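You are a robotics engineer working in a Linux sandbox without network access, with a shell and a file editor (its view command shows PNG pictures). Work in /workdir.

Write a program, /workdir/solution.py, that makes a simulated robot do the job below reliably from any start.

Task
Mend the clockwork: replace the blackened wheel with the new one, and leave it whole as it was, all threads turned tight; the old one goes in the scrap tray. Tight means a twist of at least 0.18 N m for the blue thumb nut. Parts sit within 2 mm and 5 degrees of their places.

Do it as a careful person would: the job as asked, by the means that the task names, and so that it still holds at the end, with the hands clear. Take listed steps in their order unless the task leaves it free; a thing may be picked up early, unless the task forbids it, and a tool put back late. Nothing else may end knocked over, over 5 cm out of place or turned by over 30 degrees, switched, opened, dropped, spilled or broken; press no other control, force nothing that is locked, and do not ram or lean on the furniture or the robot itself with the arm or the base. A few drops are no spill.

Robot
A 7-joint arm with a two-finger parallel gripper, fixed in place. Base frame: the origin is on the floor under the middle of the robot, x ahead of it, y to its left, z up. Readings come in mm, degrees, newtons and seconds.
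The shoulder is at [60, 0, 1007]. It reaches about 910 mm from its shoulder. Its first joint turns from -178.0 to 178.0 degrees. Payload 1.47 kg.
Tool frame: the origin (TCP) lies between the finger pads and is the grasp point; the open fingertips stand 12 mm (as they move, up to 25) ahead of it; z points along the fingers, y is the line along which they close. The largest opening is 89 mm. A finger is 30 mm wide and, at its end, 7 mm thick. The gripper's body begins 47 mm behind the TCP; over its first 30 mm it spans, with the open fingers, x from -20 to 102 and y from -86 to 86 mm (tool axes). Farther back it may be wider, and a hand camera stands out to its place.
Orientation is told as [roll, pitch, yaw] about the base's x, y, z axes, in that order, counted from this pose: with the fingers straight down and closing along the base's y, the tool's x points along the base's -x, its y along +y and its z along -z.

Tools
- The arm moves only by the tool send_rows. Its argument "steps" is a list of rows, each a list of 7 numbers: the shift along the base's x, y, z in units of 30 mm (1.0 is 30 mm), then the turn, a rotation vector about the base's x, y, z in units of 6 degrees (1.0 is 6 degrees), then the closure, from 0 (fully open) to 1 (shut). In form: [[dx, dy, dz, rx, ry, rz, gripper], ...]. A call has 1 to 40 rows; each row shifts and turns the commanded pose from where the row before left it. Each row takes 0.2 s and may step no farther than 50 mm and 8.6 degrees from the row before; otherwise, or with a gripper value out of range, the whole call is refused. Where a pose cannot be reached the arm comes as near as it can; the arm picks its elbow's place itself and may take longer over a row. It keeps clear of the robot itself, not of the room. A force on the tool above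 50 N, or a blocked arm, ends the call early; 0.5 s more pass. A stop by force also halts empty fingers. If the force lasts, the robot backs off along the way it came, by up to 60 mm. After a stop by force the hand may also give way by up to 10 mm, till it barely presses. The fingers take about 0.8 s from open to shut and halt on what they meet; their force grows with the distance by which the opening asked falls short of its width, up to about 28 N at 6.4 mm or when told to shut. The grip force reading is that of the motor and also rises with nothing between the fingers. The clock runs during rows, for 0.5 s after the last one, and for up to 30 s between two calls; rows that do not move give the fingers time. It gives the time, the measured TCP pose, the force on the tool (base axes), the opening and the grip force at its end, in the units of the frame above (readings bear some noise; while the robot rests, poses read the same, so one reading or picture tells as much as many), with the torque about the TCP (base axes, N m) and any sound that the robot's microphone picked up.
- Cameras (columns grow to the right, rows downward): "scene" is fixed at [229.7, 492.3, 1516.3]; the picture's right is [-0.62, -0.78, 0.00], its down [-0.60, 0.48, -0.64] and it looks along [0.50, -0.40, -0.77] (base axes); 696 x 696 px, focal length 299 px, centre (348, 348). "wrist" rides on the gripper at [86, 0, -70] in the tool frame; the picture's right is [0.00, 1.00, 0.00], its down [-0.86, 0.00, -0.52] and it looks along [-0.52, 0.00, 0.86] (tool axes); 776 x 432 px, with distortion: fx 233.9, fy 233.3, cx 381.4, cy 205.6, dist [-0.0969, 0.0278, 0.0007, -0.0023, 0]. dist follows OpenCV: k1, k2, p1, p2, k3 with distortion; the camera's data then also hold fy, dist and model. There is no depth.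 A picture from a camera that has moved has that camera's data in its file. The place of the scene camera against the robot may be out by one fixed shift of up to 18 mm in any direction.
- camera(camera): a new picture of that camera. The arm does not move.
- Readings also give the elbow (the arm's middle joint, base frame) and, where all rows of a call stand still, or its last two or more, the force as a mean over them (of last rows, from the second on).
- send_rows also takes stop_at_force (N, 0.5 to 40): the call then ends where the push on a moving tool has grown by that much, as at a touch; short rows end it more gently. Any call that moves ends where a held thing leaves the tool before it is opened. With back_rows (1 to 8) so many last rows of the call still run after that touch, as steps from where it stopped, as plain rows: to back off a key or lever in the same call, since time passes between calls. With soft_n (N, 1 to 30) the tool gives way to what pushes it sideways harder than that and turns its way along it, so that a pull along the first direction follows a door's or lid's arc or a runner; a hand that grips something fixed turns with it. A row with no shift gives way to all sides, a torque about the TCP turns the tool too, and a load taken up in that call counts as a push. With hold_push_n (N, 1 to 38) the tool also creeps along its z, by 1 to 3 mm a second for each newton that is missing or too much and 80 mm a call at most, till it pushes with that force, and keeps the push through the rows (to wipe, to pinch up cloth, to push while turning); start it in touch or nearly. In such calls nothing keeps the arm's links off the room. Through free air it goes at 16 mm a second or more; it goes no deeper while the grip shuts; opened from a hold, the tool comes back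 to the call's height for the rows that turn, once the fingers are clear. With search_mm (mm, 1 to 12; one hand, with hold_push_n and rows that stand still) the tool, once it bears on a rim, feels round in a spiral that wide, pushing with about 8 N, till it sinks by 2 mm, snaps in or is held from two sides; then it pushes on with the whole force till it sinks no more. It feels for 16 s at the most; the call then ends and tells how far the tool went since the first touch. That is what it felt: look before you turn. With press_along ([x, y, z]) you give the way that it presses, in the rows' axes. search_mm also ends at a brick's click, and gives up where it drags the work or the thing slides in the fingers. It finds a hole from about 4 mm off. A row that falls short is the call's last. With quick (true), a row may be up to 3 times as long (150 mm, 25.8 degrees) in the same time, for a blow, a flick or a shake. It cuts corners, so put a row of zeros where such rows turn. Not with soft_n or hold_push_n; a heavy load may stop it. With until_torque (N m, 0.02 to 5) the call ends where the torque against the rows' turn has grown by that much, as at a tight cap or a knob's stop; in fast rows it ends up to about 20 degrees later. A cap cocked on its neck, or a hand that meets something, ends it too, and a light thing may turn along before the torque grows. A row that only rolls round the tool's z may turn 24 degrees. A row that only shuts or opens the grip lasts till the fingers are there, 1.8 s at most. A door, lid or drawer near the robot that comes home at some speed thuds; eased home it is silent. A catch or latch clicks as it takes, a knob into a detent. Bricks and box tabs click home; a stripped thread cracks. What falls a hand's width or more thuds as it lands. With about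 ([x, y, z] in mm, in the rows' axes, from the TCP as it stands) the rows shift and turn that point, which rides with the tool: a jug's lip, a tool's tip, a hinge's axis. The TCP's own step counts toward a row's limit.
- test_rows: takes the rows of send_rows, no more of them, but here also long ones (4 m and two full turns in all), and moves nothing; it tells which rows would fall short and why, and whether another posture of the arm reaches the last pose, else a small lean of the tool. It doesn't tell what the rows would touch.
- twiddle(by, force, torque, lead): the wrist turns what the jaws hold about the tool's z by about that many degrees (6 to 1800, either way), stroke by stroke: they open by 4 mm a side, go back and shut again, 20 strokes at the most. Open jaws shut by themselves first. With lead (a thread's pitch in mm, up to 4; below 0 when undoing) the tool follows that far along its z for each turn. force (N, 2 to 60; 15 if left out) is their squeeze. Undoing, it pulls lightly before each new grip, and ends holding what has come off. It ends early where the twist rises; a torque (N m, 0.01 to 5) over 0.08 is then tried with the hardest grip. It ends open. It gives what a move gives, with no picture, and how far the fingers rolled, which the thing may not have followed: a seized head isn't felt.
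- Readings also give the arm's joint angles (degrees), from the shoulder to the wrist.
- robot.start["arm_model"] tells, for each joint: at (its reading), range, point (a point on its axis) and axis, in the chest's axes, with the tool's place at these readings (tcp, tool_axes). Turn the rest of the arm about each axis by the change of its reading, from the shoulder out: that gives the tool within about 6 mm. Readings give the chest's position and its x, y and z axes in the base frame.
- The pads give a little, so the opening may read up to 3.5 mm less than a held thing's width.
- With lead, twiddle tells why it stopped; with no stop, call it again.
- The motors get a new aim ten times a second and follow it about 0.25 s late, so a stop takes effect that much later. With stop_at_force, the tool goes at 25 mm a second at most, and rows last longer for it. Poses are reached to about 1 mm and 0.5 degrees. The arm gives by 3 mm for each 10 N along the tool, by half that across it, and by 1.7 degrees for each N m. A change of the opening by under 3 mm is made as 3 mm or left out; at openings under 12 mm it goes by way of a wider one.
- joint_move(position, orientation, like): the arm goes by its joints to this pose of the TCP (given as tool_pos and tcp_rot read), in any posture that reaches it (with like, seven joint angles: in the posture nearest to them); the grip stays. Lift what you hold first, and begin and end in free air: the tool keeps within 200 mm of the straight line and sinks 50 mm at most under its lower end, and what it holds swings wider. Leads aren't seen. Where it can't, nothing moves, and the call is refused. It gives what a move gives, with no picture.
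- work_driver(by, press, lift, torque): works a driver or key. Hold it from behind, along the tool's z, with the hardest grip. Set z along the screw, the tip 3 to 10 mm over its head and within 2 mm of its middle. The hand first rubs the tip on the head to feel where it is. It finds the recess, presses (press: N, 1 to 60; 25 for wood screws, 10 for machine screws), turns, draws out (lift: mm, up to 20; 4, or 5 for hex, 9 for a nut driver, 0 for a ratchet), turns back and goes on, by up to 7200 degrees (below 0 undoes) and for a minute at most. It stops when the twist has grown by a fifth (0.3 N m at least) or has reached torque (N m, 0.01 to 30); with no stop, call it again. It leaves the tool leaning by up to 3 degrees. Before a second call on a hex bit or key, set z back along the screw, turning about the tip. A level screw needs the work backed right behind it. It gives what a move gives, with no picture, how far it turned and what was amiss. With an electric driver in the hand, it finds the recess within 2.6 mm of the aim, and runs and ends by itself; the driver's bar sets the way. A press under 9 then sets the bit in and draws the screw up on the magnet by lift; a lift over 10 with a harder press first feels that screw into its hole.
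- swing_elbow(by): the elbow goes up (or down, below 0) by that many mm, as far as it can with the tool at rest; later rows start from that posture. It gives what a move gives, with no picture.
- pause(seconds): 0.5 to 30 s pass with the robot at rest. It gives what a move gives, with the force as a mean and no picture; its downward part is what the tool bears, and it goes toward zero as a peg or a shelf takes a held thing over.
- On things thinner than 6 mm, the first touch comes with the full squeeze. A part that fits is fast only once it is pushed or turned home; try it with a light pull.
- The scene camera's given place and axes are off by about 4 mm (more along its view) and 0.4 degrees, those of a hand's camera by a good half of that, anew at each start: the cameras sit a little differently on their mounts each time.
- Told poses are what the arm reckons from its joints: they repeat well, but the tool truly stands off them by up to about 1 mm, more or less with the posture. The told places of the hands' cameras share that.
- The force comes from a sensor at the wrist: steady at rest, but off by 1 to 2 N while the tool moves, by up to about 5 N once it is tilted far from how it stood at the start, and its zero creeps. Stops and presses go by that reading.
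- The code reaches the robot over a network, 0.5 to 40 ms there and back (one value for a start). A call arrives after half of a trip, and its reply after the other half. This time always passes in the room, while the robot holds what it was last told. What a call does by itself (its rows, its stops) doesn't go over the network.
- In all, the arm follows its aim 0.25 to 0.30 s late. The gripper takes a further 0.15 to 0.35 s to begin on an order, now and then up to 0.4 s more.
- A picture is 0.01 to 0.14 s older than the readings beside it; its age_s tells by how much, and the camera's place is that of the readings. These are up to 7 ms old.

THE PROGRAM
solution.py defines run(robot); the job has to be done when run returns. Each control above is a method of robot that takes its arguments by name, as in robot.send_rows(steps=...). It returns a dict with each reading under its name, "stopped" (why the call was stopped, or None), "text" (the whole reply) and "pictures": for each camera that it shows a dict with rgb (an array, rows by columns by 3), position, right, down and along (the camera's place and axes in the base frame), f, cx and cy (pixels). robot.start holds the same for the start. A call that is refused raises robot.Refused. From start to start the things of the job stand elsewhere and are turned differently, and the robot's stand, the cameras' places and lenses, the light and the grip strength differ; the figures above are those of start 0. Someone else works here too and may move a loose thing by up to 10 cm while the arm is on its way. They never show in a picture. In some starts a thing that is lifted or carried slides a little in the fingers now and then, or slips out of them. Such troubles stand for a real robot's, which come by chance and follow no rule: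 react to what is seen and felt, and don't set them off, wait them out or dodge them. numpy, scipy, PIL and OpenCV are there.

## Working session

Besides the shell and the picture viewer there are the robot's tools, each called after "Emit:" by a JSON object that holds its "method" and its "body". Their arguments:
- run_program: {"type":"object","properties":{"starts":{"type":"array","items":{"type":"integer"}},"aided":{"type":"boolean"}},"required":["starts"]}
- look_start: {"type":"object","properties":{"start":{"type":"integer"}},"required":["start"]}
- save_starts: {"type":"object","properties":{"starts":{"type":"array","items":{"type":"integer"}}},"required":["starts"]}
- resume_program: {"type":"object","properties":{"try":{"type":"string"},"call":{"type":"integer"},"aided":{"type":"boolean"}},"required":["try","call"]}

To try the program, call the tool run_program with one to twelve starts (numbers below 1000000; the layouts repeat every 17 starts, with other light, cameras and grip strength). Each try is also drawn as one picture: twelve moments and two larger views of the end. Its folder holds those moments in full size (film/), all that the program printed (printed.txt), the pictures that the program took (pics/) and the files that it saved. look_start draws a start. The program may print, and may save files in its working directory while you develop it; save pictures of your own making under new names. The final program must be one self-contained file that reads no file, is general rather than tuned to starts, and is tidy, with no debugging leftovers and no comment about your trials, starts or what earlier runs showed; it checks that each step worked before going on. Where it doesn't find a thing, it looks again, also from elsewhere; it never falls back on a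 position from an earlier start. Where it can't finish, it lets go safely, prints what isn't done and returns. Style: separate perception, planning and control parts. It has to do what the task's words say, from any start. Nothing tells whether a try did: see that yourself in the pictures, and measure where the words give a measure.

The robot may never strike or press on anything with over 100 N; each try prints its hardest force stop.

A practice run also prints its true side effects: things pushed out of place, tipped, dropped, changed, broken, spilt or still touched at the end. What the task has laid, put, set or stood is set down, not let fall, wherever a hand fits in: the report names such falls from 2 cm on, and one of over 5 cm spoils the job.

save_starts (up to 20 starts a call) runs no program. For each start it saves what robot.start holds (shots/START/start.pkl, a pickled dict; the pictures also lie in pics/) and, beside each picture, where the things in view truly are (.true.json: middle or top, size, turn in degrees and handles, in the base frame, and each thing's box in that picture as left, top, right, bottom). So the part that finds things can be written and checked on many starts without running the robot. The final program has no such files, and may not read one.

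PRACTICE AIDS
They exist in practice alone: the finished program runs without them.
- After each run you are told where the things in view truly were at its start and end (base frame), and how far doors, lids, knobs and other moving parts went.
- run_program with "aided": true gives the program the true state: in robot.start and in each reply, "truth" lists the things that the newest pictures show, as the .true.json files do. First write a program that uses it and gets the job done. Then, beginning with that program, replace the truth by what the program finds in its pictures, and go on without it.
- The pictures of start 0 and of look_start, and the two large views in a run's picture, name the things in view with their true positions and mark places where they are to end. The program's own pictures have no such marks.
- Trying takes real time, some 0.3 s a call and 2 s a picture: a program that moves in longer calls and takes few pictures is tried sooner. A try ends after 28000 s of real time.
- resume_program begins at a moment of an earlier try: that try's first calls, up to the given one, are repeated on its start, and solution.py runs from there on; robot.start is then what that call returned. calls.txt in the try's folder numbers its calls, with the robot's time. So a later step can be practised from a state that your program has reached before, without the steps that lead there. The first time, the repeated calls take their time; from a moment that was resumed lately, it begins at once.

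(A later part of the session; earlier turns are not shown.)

View /workdir/dev/m0.png

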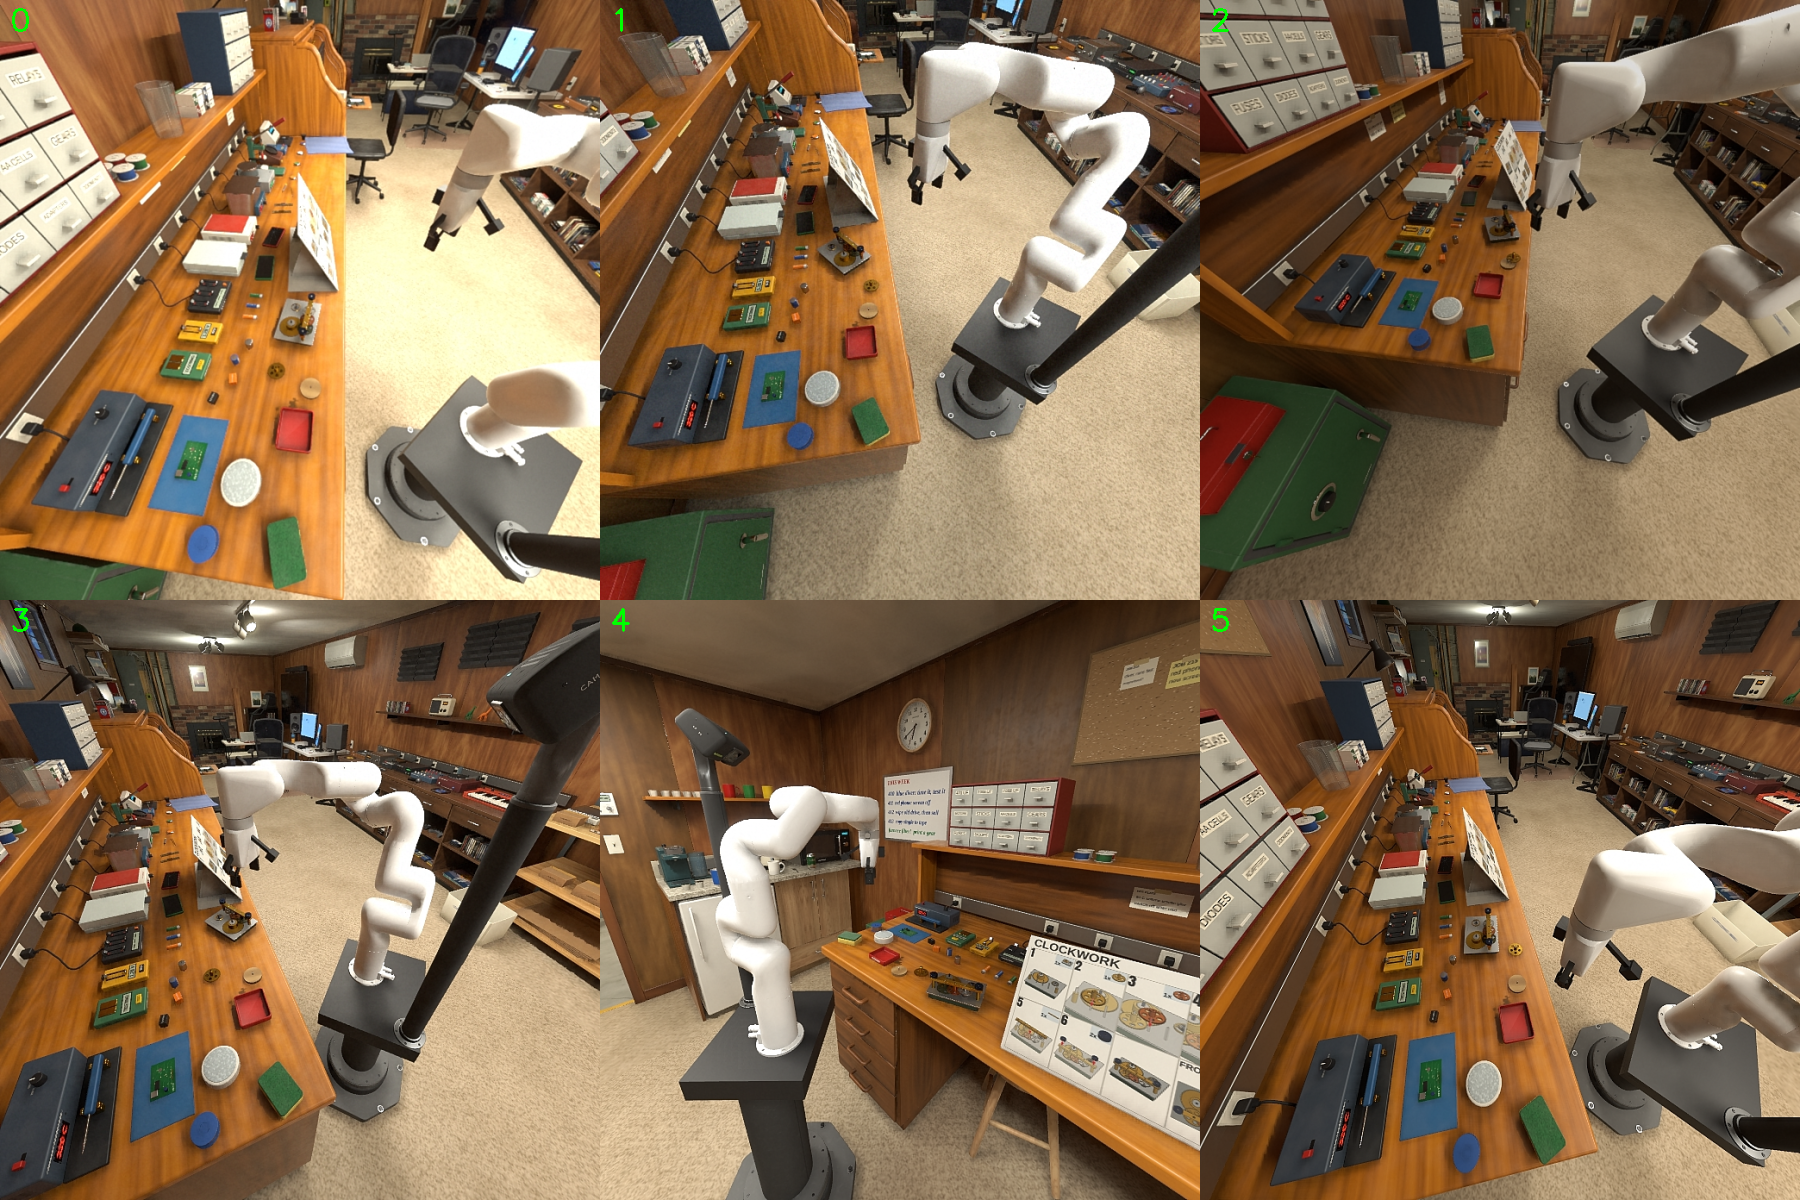

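View /workdir/dev/m1.png

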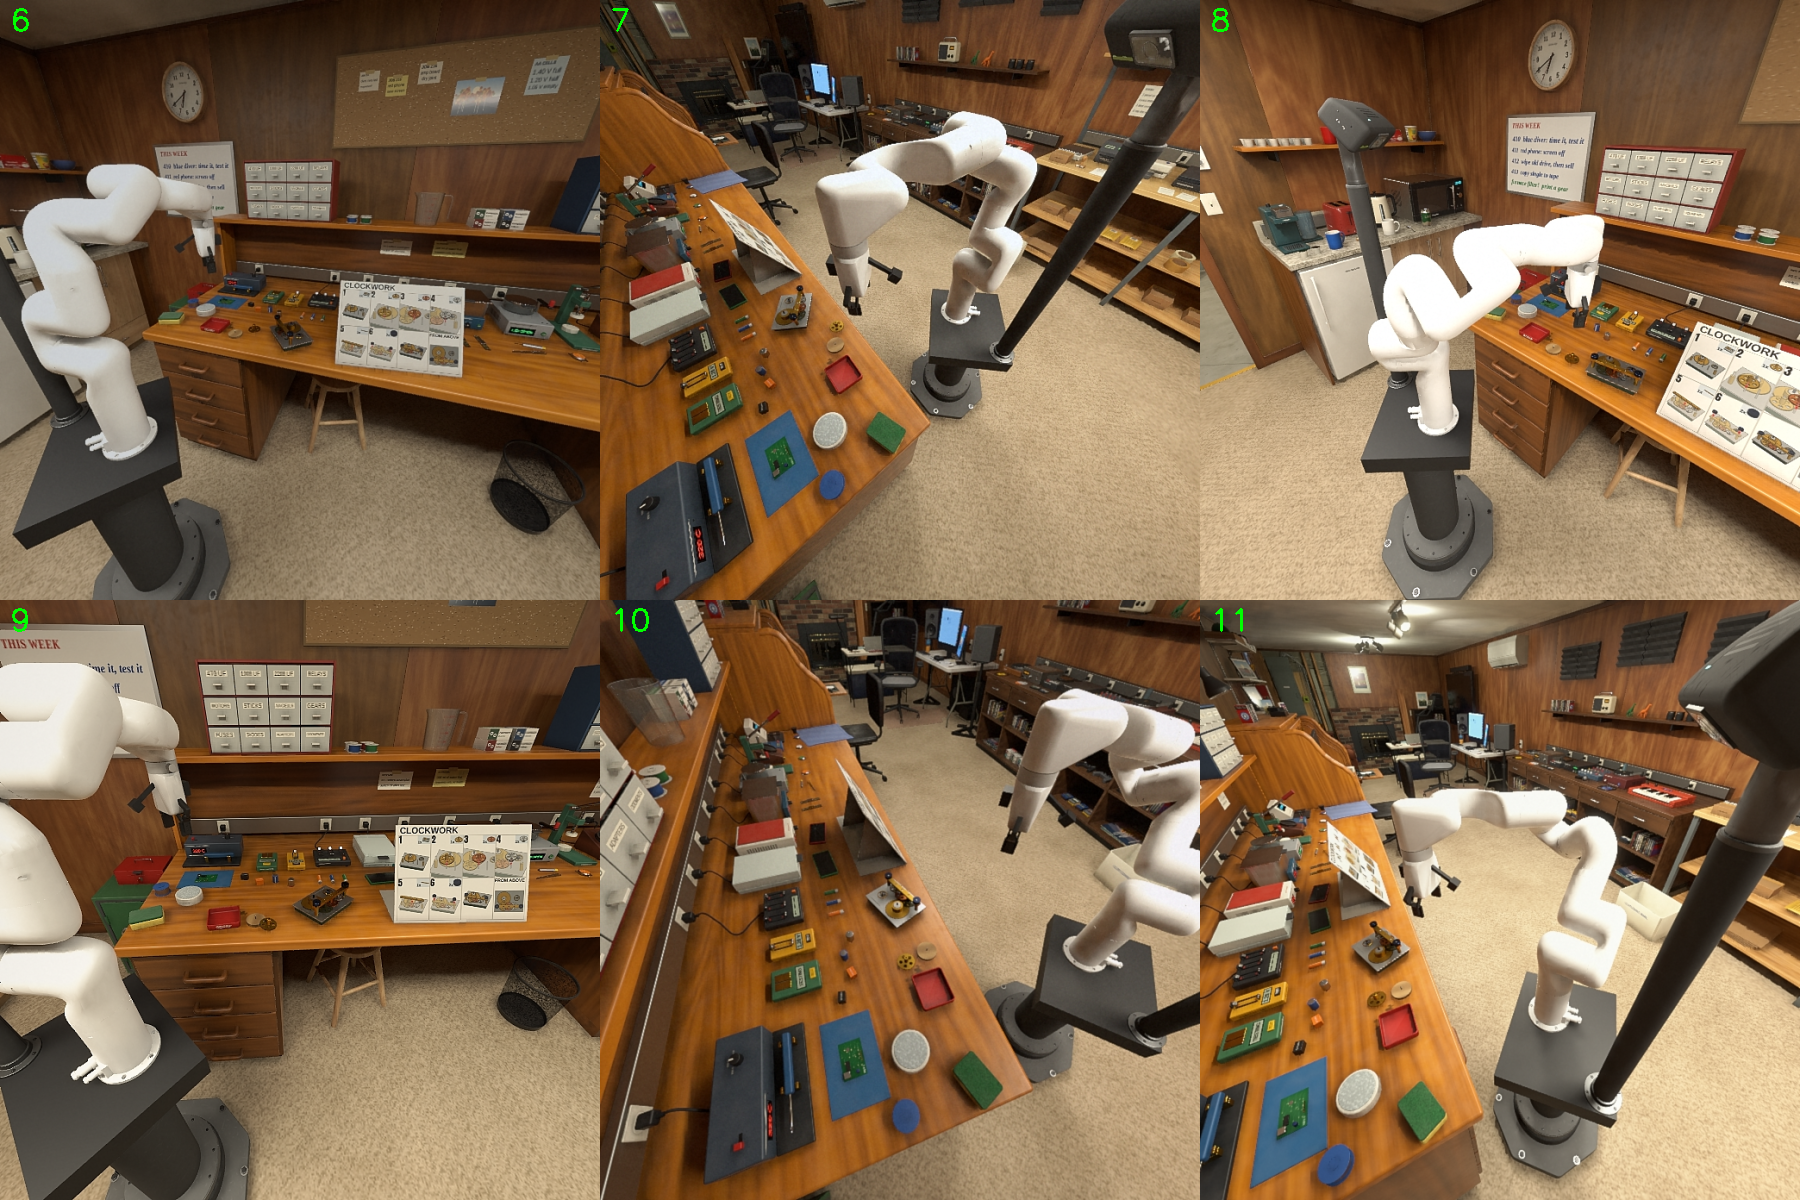

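View /workdir/dev/m2.png

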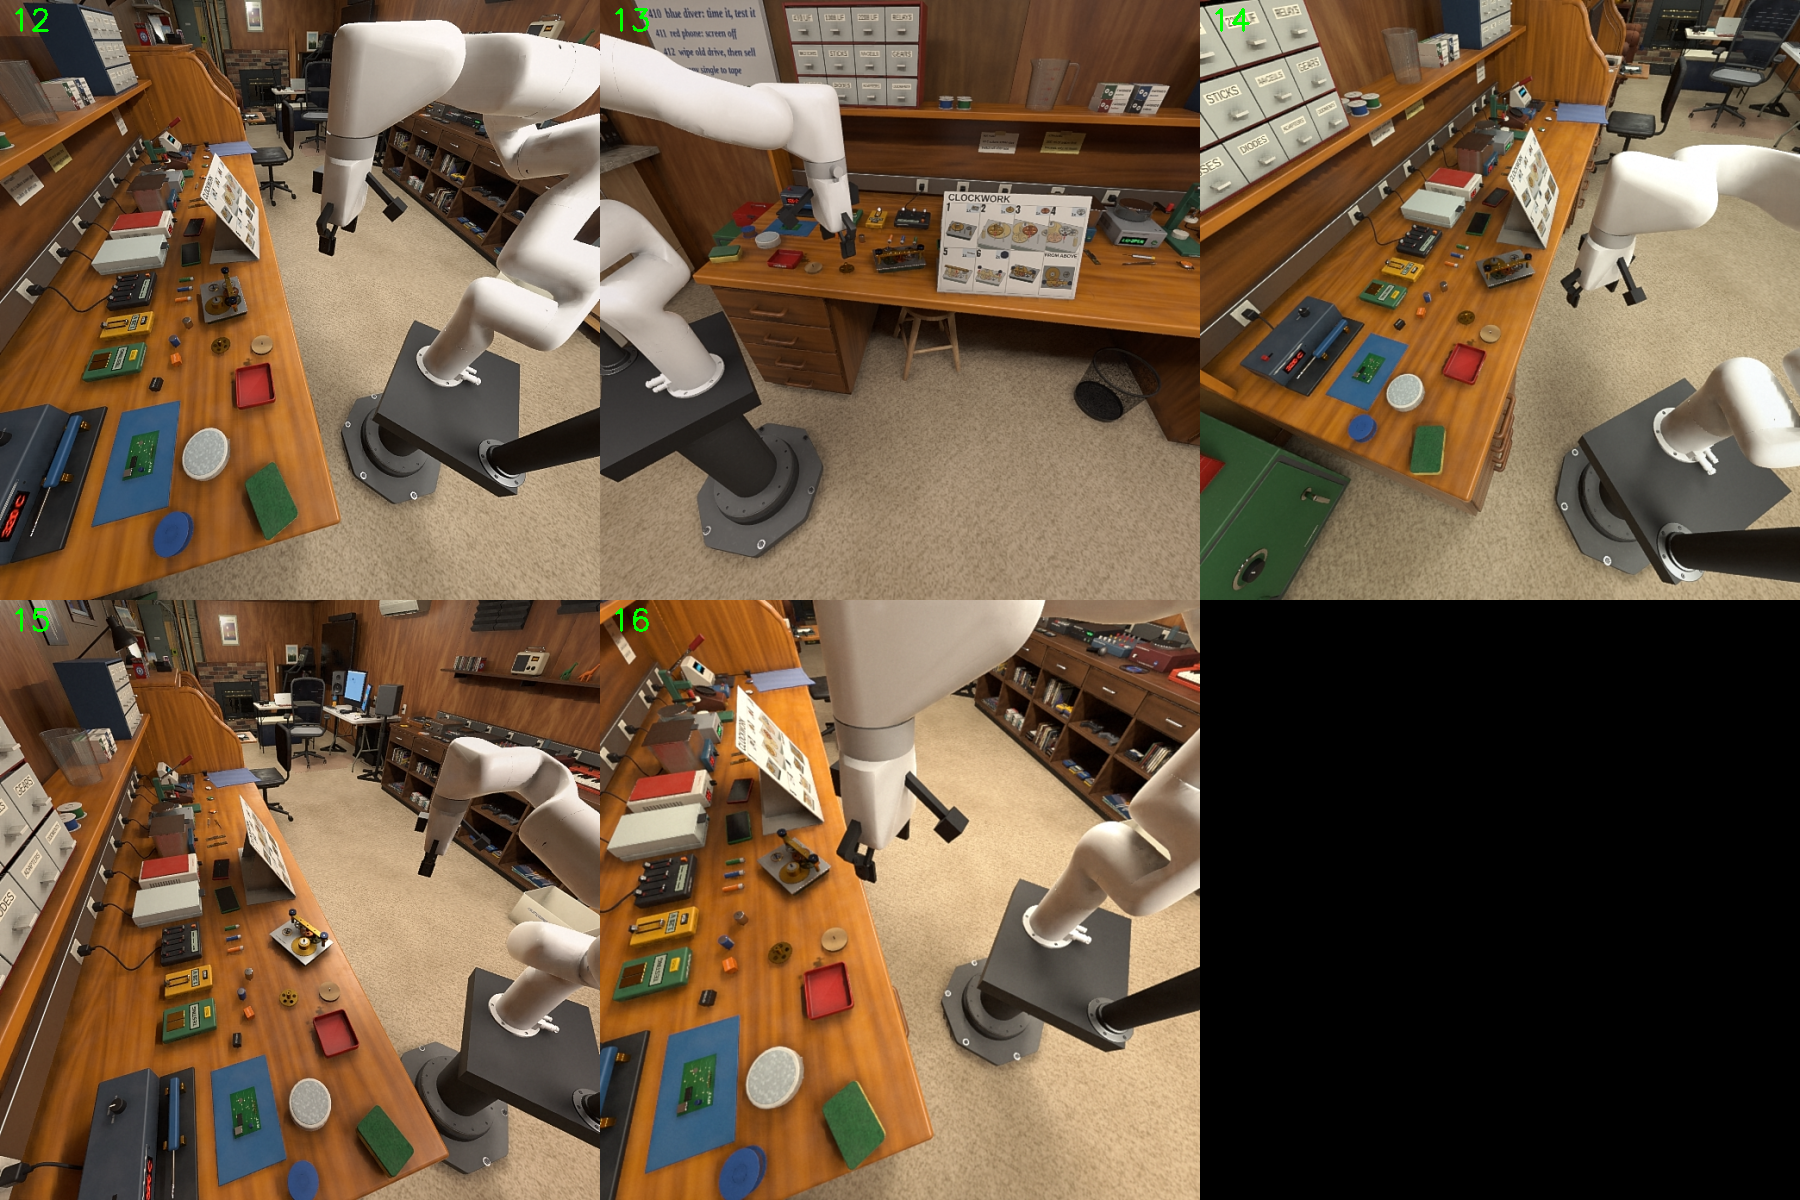

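```bash
cd /workdir && cat > dev/lib0.py <<'EOF'
import numpy as np, pickle, json
from scipy.spatial.transform import Rotation as Rot
R0=np.diag([-1.,1.,-1.])
def rot_of(rpy): return Rot.from_euler('xyz',rpy,degrees=True).as_matrix()@R0
def rpy_of(R): return Rot.from_matrix(R@R0.T).as_euler('xyz',degrees=True)
class Arm:
    def __init__(s,robot):
        s.r=robot; s.last=robot.start; s.g=0.0
        s.p=np.array(s.last['tool_pos'],float); s.R=rot_of(s.last['tcp_rot'])
    def go(s,p,R=None,g=None,step=45,astep=8,**kw):
        p=np.array(p,float); R=s.R if R is None else R
        if g is not None: s.g=g
        d=p-s.p; rv=Rot.from_matrix(R@s.R.T).as_rotvec(degrees=True)
        n=int(max(1,np.ceil(np.linalg.norm(d)/step),np.ceil(np.linalg.norm(rv)/astep)))
        rows=[[*(d/n/30),*(rv/n/6),s.g] for _ in range(n)]
        rows=[[float(x) for x in r] for r in rows]
        for i in range(0,n,40):
            s.last=s.r.send_rows(steps=rows[i:i+40],**kw)
        s.p=p; s.R=R
        print('go',p.round(1),rpy_of(R).round(1),'->',s.last['tool_pos'],s.last['tcp_rot'],s.last['stopped'],s.last['force'],s.last['joint angles'])
        return s.last
CAM=np.array([86.,0,-70]); ALONG=np.array([-0.517,0,0.856])
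def view(target,dist,yaw,tilt):
    # tilt: the camera axis from the vertical
    R=Rot.from_euler('z',yaw,degrees=True).as_matrix()@Rot.from_euler('y',-(tilt-31.1),degrees=True).as_matrix()@R0
    c=np.array(target)-dist*(R@ALONG)
    return c-R@CAM,R
EOF
cat dev/lib0.py > solution.py; cat >> solution.py <<'EOF'
def run(robot):
    a=Arm(robot)
    print(robot.start['truth'])
    T=robot.start['truth']
    T=T['things'] if isinstance(T,dict) else T
    pl=[t for t in T if t['name']=='clockwork plate'][0]
    c=np.array(pl['centre']); yaw=pl['yaw']
    out=[]
    def snap():
        r=robot.camera(camera='wrist'); print(r['text']); out.append(r)
    r=a.go([450,0,1100]); print(r.keys(), r['pictures'].keys(), r['text'])
    # card
    for tg,d in (([760,-60,880],330),([700,-20,900],230),([830,-150,900],230)):
        p,R=view(tg,d,45,65); a.go(p,R); snap()
    a.go([550,100,1050],rot_of([0,0,45]))
    b=[t for t in T if t['name']=='brass bridge'][0]['centre']; b=np.array([b[0],b[1],825.])
    for dist,y,t in ((250,yaw+90,0),(200,yaw+90,31),(190,yaw+90,55),(210,yaw+90,70),(200,yaw+45,45),(200,yaw,45),(200,yaw-30,45),(200,yaw+135,45)):
        p,R=view(b,dist,y,t)
        p[2]=max(p[2],885)
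        a.go(p,R); snap()
    n=[t for t in T if t['name']=='new wheel'][0]['centre']
    a.go(a.p+[0,0,50])
    for dist,y,t in ((180,45,31),(180,45,60)):
        p,R=view(n,dist,y,t); p[2]=max(p[2],850); a.go(p,R); snap()
    pickle.dump(out,open('views.pkl','wb'))
EOF
```

```text
(no output)
```

Emit:
{"method": "run_program", "body": {"starts": [0], "aided": true}}

```text
start 0: the program ran to its end; ended at 32 s after 29 calls; force stops 0; side effects: none; picture: runs/002_start0/film.png
truly, at the start (base frame, mm): clockwork plate middle [636.0, 194.0, 817.0], turned -51.0 degrees; new wheel middle [541.0, 354.0, 795.0], turned 154.0 degrees; copper third wheel middle [612.0, 175.0, 821.0], turned -51.0 degrees; silver escape wheel middle [633.0, 150.0, 821.0], turned -51.0 degrees; brass bridge middle [612.0, 175.0, 841.0], turned -51.0 degrees; blue thumb nut middle [567.0, 231.0, 851.0], turned -51.0 degrees; blue thumb nut middle [658.0, 119.0, 851.0], turned -51.0 degrees; blackened wheel middle [592.0, 200.0, 821.0], turned -51.0 degrees; clock scrap top [375.0, 410.0, 784.0], turned -45.0 degrees
truly, at the end (base frame, mm): clockwork plate middle [636.0, 194.0, 817.0], turned -51.0 degrees; new wheel middle [541.0, 354.0, 795.0], turned 154.0 degrees; copper third wheel middle [612.0, 175.0, 821.0], turned -51.0 degrees; silver escape wheel middle [633.0, 150.0, 821.0], turned -51.0 degrees; brass bridge middle [612.0, 175.0, 841.0], turned -51.0 degrees; blue thumb nut middle [567.0, 231.0, 851.0], turned -51.0 degrees; blue thumb nut middle [658.0, 119.0, 851.0], turned -51.0 degrees; blackened wheel middle [592.0, 200.0, 821.0], turned -51.0 degrees; clock scrap top [375.0, 410.0, 784.0], turned -45.0 degrees; wheel stand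 middle [435.0, 308.0, 791.0], turned -135.0 degrees; scrap tray middle [375.0, 410.0, 791.0], turned -45.0 degrees; small motor middle [668.0, 371.0, 798.0], turned -45.0 degrees; relay middle [597.0, 470.0, 790.0], turned -30.0 degrees; capacitor middle [647.0, 435.0, 795.0], turned -45.0 degrees; suspect relay middle [583.0, 541.0, 790.0], turned -55.0 degrees; double-a battery middle [763.0, 311.0, 787.0], turned -45.0 degrees
truly, parts that move: battery tester test key slides from 0 (shut) to 3 (open) mm: -0 at the start, -0 to -0 on the way, -0 at the end
t position: [-0.2, 0.2, 1007.0]
chest axes: [[1.0, 0.0, 0.0], [0.0, 1.0, 0.0], [0.0, 0.0, 1.0]]
go [ 626.5 -193.5 1009.2] [  0.  -33.9  45. ] -> [626.9, -192.4, 1009.3] [-0.2, -34.1, 45.2] None [-0.4, 0.6, 0.2] [-35.2, 16.2, 6.6, 96.6, 35.5, 61.9, 90.2]
taken
go [630.6 -89.4 987. ] [  0.  -33.9  45. ] -> [630.9, -89.8, 986.2] [-0.2, -34.1, 45.2] None [-0.3, 0.2, 0.1] [-27.8, 9.8, 10.3, 109.6, 37.8, 50.3, 95.0]
taken
go [ 760.6 -219.4  987. ] [  0.  -33.9  45. ] -> [760.8, -219.4, 988.0] [-0.2, -34.1, 45.2] None [-0.5, 0.4, 0.1] [-30.6, 49.3, 8.6, 49.7, 27.0, 71.1, 102.6]
taken
go [ 550.  100. 1050.] [ 0.  0. 45.] -> [550.8, 100.3, 1049.7] [-0.1, -0.1, 44.7] None [0.1, 0.1, -0.2] [0.5, 4.2, 11.6, 98.5, -0.9, 77.3, 147.5]
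go [641.  198.5 970.6] [ 0.  31.1 39. ] -> [617.2, 173.8, 989.2] [0.2, 23.2, 40.5] None [0.1, 0.0, 0.2] [19.4, 58.2, 7.3, 23.4, -14.2, 120.5, 159.1]
taken
go [598.6 164.2 926.2] [-0.   0.1 39. ] -> [574.0, 139.3, 945.3] [-0.6, -8.0, 40.4] None [0.0, -0.4, 0.9] [-4.4, 8.3, 19.3, 113.2, 0.2, 51.5, 154.0]
taken
go [574.1 144.3 904.7] [  0.  -23.9  39. ] -> [550.3, 120.4, 922.9] [-1.2, -31.9, 40.8] None [-0.1, 0.3, 0.3] [-5.9, -3.5, 18.6, 138.5, 43.7, 20.9, 114.5]
taken
go [544.8 120.6 896.2] [ -0.  -38.9  39. ] -> [520.6, 96.9, 915.0] [-1.9, -46.7, 41.4] None [-0.2, 0.2, 0.1] [-2.5, -9.0, 12.1, 146.2, 92.0, 22.3, 66.4]
taken
go [571.  179.3 919.1] [  0.  -13.9  -6. ] -> [546.6, 154.4, 937.9] [-0.9, -21.5, -4.6] None [-0.2, 0.0, 0.0] [-70.3, -36.0, 85.0, 128.5, 42.2, 40.9, 175.6]
taken
go [586.1 207.  919.1] [  0.  -13.9 -51. ] -> [552.3, 165.6, 937.9] [-1.0, -22.0, -20.7] None [-0.1, 0.1, 0.6] [-89.1, -102.2, 63.1, 119.1, 89.0, 97.2, 175.4]
taken
go [605.6 215.7 919.1] [  0.  -13.9 -81. ] -> [551.6, 164.9, 938.1] [-0.8, -22.0, -20.7] None [-0.2, -0.1, 0.2] [-89.0, -102.0, 63.2, 119.3, 88.9, 97.2, 175.3]
taken
go [607.7 134.  919.1] [  0.  -13.9  84. ] -> [554.3, 83.8, 938.4] [-0.9, -21.7, 144.4] None [0.0, 0.0, 0.0] [-124.1, -73.7, 77.4, 88.3, 74.7, 124.3, 0.2]
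taken
go [607.7 134.  969.1] [  0.  -13.9  84. ] -> [554.1, 83.2, 988.2] [-0.9, -21.7, 144.2] None [-0.1, -0.1, -0.2] [-126.2, -68.6, 75.7, 82.5, 71.7, 127.6, 2.6]
go [536.1 349.1 879.1] [ 0.   0.1 45. ] -> [482.6, 298.4, 897.6] [11.6, -14.2, 101.4] None [0.1, 0.4, -0.1] [-94.7, -82.7, 74.6, 99.3, 88.0, 120.6, 64.0]
taken
go [507.9 320.9 865.2] [  0.  -28.9  45. ] -> [454.3, 269.9, 883.6] [-15.7, -28.4, 111.5] None [-0.5, 0.3, -0.1] [-76.7, -85.5, 75.0, 135.4, 106.9, 109.0, 46.0]
taken
```

```bash
cd /workdir && ls runs/002_start0 runs/002_start0/pics && head -c 5000 runs/002_start0/printed.txt; cat runs/002_start0/calls.txt | cut -c1-250
```

```text
runs/002_start0:
calls.txt
film
film.png
pics
printed.txt
solution.py
views.pkl

runs/002_start0/pics:
000_scene.json
000_scene.png
000_wrist.json
000_wrist.png
003_wrist.json
003_wrist.png
006_wrist.json
006_wrist.png
008_wrist.json
008_wrist.png
012_wrist.json
012_wrist.png
014_wrist.json
014_wrist.png
017_wrist.json
017_wrist.png
019_wrist.json
019_wrist.png
021_wrist.json
021_wrist.png
023_wrist.json
023_wrist.png
026_wrist.json
026_wrist.png
028_wrist.json
028_wrist.png
032_wrist.json
032_wrist.png
034_wrist.json
034_wrist.png
[{'name': 'clockwork plate', 'centre': [636.0, 194.0, 817.0], 'size': [172.0, 128.0, 75.0], 'yaw': -51.0, 'tilt': 0, 'foot_top_z': [780.0, 855.0]}, {'name': 'new wheel', 'centre': [541.0, 354.0, 795.0], 'size': [51.0, 51.0, 30.0], 'yaw': 154.0, 'tilt': 0, 'foot_top_z': [780.0, 810.0]}, {'name': 'copper third wheel', 'centre': [612.0, 175.0, 821.0], 'size': [47.0, 47.0, 30.0], 'yaw': -51.0, 'tilt': 0, 'foot_top_z': [806.0, 836.0]}, {'name': 'silver escape wheel', 'centre': [633.0, 150.0, 821.0], 'size': [41.0, 41.0, 30.0], 'yaw': -51.0, 'tilt': 0, 'foot_top_z': [806.0, 836.0]}, {'name': 'brass bridge',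 'centre': [612.0, 175.0, 841.0], 'size': [168.0, 16.0, 8.0], 'yaw': -51.0, 'tilt': 0, 'foot_top_z': [837.0, 845.0]}, {'name': 'blue thumb nut', 'centre': [567.0, 231.0, 851.0], 'size': [26.0, 25.0, 13.0], 'yaw': -51.0, 'tilt': 0, 'foot_top_z': [845.0, 858.0]}, {'name': 'blue thumb nut', 'centre': [658.0, 119.0, 851.0], 'size': [26.0, 25.0, 13.0], 'yaw': -51.0, 'tilt': 0, 'foot_top_z': [845.0, 858.0]}, {'name': 'blackened wheel', 'centre': [592.0, 200.0, 821.0], 'size': [51.0, 51.0, 30.0], 'yaw': -51.0, 'tilt': 0, 'foot_top_z': [806.0, 836.0]}, {'name': 'clock scrap', 'top': [375.0, 410.0, 784.0], 'size': [94.0, 84.0], 'yaw': -45.0}]
go [ 450.    0. 1100.] [0.  0.  0.1] -> [450.1, 0.8, 1100.2] [-0.1, 0.0, 0.1] None [-0.1, -0.2, 0.2] [-28.6, -18.7, 23.6, 112.2, 7.3, 85.0, 173.2]
dict_keys(['stopped', 'text', 'time', 'tool_pos', 'tcp_rot', 'force', 'ft_torque', 'opening', 'finger_force', 'joint angles', 'elbow', "joints allow a turn about the tool's z of", 'chest position', 'chest axes', 'truth', 'pictures']) dict_keys([]) time: 1.2
tool_pos: [450.1, 0.8, 1100.2]
tcp_rot: [-0.1, 0.0, 0.1]
force: [-0.1, -0.2, 0.2]
ft_torque: [0.05, -0.03, 0.0]
opening: 88.7
finger_force: 0.1
joint angles: [-28.6, -18.7, 23.6, 112.2, 7.3, 85.0, 173.2]
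elbow: [28.0, 42.2, 1300.0]
joints allow a turn about the tool's z of: [0.0, -360.0]
chest position: [-0.2, 0.2, 1007.0]
chest axes: [[1.0, 0.0, 0.0], [0.0, 1.0, 0.0], [0.0, 0.0, 1.0]]
go [ 626.5 -193.5 1009.2] [  0.  -33.9  45. ] -> [626.9, -192.4, 1009.3] [-0.2, -34.1, 45.2] None [-0.4, 0.6, 0.2] [-35.2, 16.2, 6.6, 96.6, 35.5, 61.9, 90.2]
taken
go [630.6 -89.4 987. ] [  0.  -33.9  45. ] -> [630.9, -89.8, 986.2] [-0.2, -34.1, 45.2] None [-0.3, 0.2, 0.1] [-27.8, 9.8, 10.3, 109.6, 37.8, 50.3, 95.0]
taken
go [ 760.6 -219.4  987. ] [  0.  -33.9  45. ] -> [760.8, -219.4, 988.0] [-0.2, -34.1, 45.2] None [-0.5, 0.4, 0.1] [-30.6, 49.3, 8.6, 49.7, 27.0, 71.1, 102.6]
taken
go [ 550.  100. 1050.] [ 0.  0. 45.] -> [550.8, 100.3, 1049.7] [-0.1, -0.1, 44.7] None [0.1, 0.1, -0.2] [0.5, 4.2, 11.6, 98.5, -0.9, 77.3, 147.5]
go [641.  198.5 970.6] [ 0.  31.1 39. ] -> [617.2, 173.8, 989.2] [0.2, 23.2, 40.5] None [0.1, 0.0, 0.2] [19.4, 58.2, 7.3, 23.4, -14.2, 120.5, 159.1]
taken
go [598.6 164.2 926.2] [-0.   0.1 39. ] -> [574.0, 139.3, 945.3] [-0.6, -8.0, 40.4] None [0.0, -0.4, 0.9] [-4.4, 8.3, 19.3, 113.2, 0.2, 51.5, 154.0]
taken
go [574.1 144.3 904.7] [  0.  -23.9  39. ] -> [550.3, 120.4, 922.9] [-1.2, -31.9, 40.8] None [-0.1, 0.3, 0.3] [-5.9, -3.5, 18.6, 138.5, 43.7, 20.9, 114.5]
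taken
go [544.8 120.6 896.2] [ -0.  -38.9  39. ] -> [520.6, 96.9, 915.0] [-1.9, -46.7, 41.4] None [-0.2, 0.2, 0.1] [-2.5, -9.0, 12.1, 146.2, 92.0, 22.3, 66.4]
taken
go [571.  179.3 919.1] [  0.  -13.9  -6. ] -> [546.6, 154.4, 937.9] [-0.9, -21.5, -4.6] None [-0.2, 0.0, 0.0] [-70.3, -36.0, 85.0, 128.5, 42.2, 40.9, 175.6]
taken
go [586.1 207.  919.1] [  0.  -13.9 -51. ] -> [552.3, 165.6, 937.9] [-1.0, -22.0, -20.7] None [-0.1, 0.1, 0.6] [-89.1, -102.2, 63.1, 119.1, 89.0, 97.2, 175.4]
taken
go [605.6 215.7 919.1] [  0.  -13.9 -81. ] -> [551.6, 164.9, 938.1] [-0.8, -22.0, -20.7] None [-0.2, -0.1, 0.2] [-89.0, -102.0, 63.2, 119.3, 88.9, 97.2, 175.3]
taken
go [607.7 134.  919.1] [  0.  -13.9  84. ] -> [554.3, 83.8, 938.4] [-0.9, -21.7, 144.4] None [0.0, 0.0, 0.0] [-124.1, -73.7, 77.4, 88.3, 74.7, 124.3, 0.2]
taken
go [607.7 134.  969.1] [  0.  -13.9  84. ] -> [554.1, 83.2, 988.2] [-0.9, -21.7, 144.2] None [-0.1, -0.1, -0.2] [-126.2, -68.6, 75.7, 82.5, 71.7, 127.6, 2.6]
go [536.1 349.1 879.1] [ 0.   0.1 45. ] -> [482.6, 298.4, 897.6] [11.6, -14.2, 101.4] None [0.1, 0.4, -0.1] [-94.7, -82.7, 74.6, 99.3, 88.0, 120.6, 64.0]
taken
go [507.9 320.9 865.2] [  0.  -28.9  45. ] -> [454.3, 269.9, 883.6] [-15.7, -28.4, 111.5] None [-0.5, 0.3, -0.1] [-76.7, -85.5, 75.0, 135.4, 106.9, 109.0, 46.0]
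taken
1 1.2 s send_rows
2 4.0 s send_rows
3 4.1 s camera
4 6.1 s send_rows
5 6.1 s camera
6 8.5 s send_rows
7 8.5 s camera
8 11.7 s send_rows
9 13.6 s send_rows
10 13.6 s camera
11 15.2 s send_rows
12 15.2 s camera
13 17.2 s send_rows
14 17.3 s camera
15 18.3 s send_rows
16 18.3 s camera
17 20.3 s send_rows
18 20.3 s camera
19 21.6 s send_rows
20 21.7 s camera
21 22.4 s send_rows
22 22.5 s camera
23 27.3 s send_rows
24 27.3 s camera
25 28.3 s send_rows
26 30.1 s send_rows
27 30.1 s camera
28 31.7 s send_rows
29 31.7 s camera
```

```bash
cd /workdir && cat > dev/mont.py <<'EOF'
import sys,cv2,numpy as np
# usage: mont.py out cols scale crop(x0,y0,x1,y1 or -) files...
out,cols,sc,crop=sys.argv[1],int(sys.argv[2]),float(sys.argv[3]),sys.argv[4]
ims=[]
for f in sys.argv[5:]:
    im=cv2.imread(f)
    if crop!='-':
        x0,y0,x1,y1=map(int,crop.split(',')); im=im[y0:y1,x0:x1]
    im=cv2.resize(im,None,fx=sc,fy=sc,interpolation=cv2.INTER_CUBIC if sc>=1 else cv2.INTER_AREA)
    cv2.putText(im,f.split('/')[-1][:12],(4,16),0,0.5,(0,255,0),1)
    ims.append(im)
h=max(i.shape[0] for i in ims); w=max(i.shape[1] for i in ims)
ims=[cv2.copyMakeBorder(i,0,h-i.shape[0],0,w-i.shape[1],0) for i in ims]
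while len(ims)%cols: ims.append(np.zeros_like(ims[0]))
cv2.imwrite(out,np.vstack([np.hstack(ims[i:i+cols]) for i in range(0,len(ims),cols)]))
EOF
P=runs/002_start0/pics; python3 dev/mont.py dev/a.png 1 2 0,0,776,330 $P/006_wrist.png $P/008_wrist.png;  python3 dev/mont.py dev/b.png 2 2.2 200,60,580,330 $P/012_wrist.png $P/014_wrist.png $P/017_wrist.png $P/019_wrist.png $P/021_wrist.png $P/023_wrist.png
```

```text
(no output)
```

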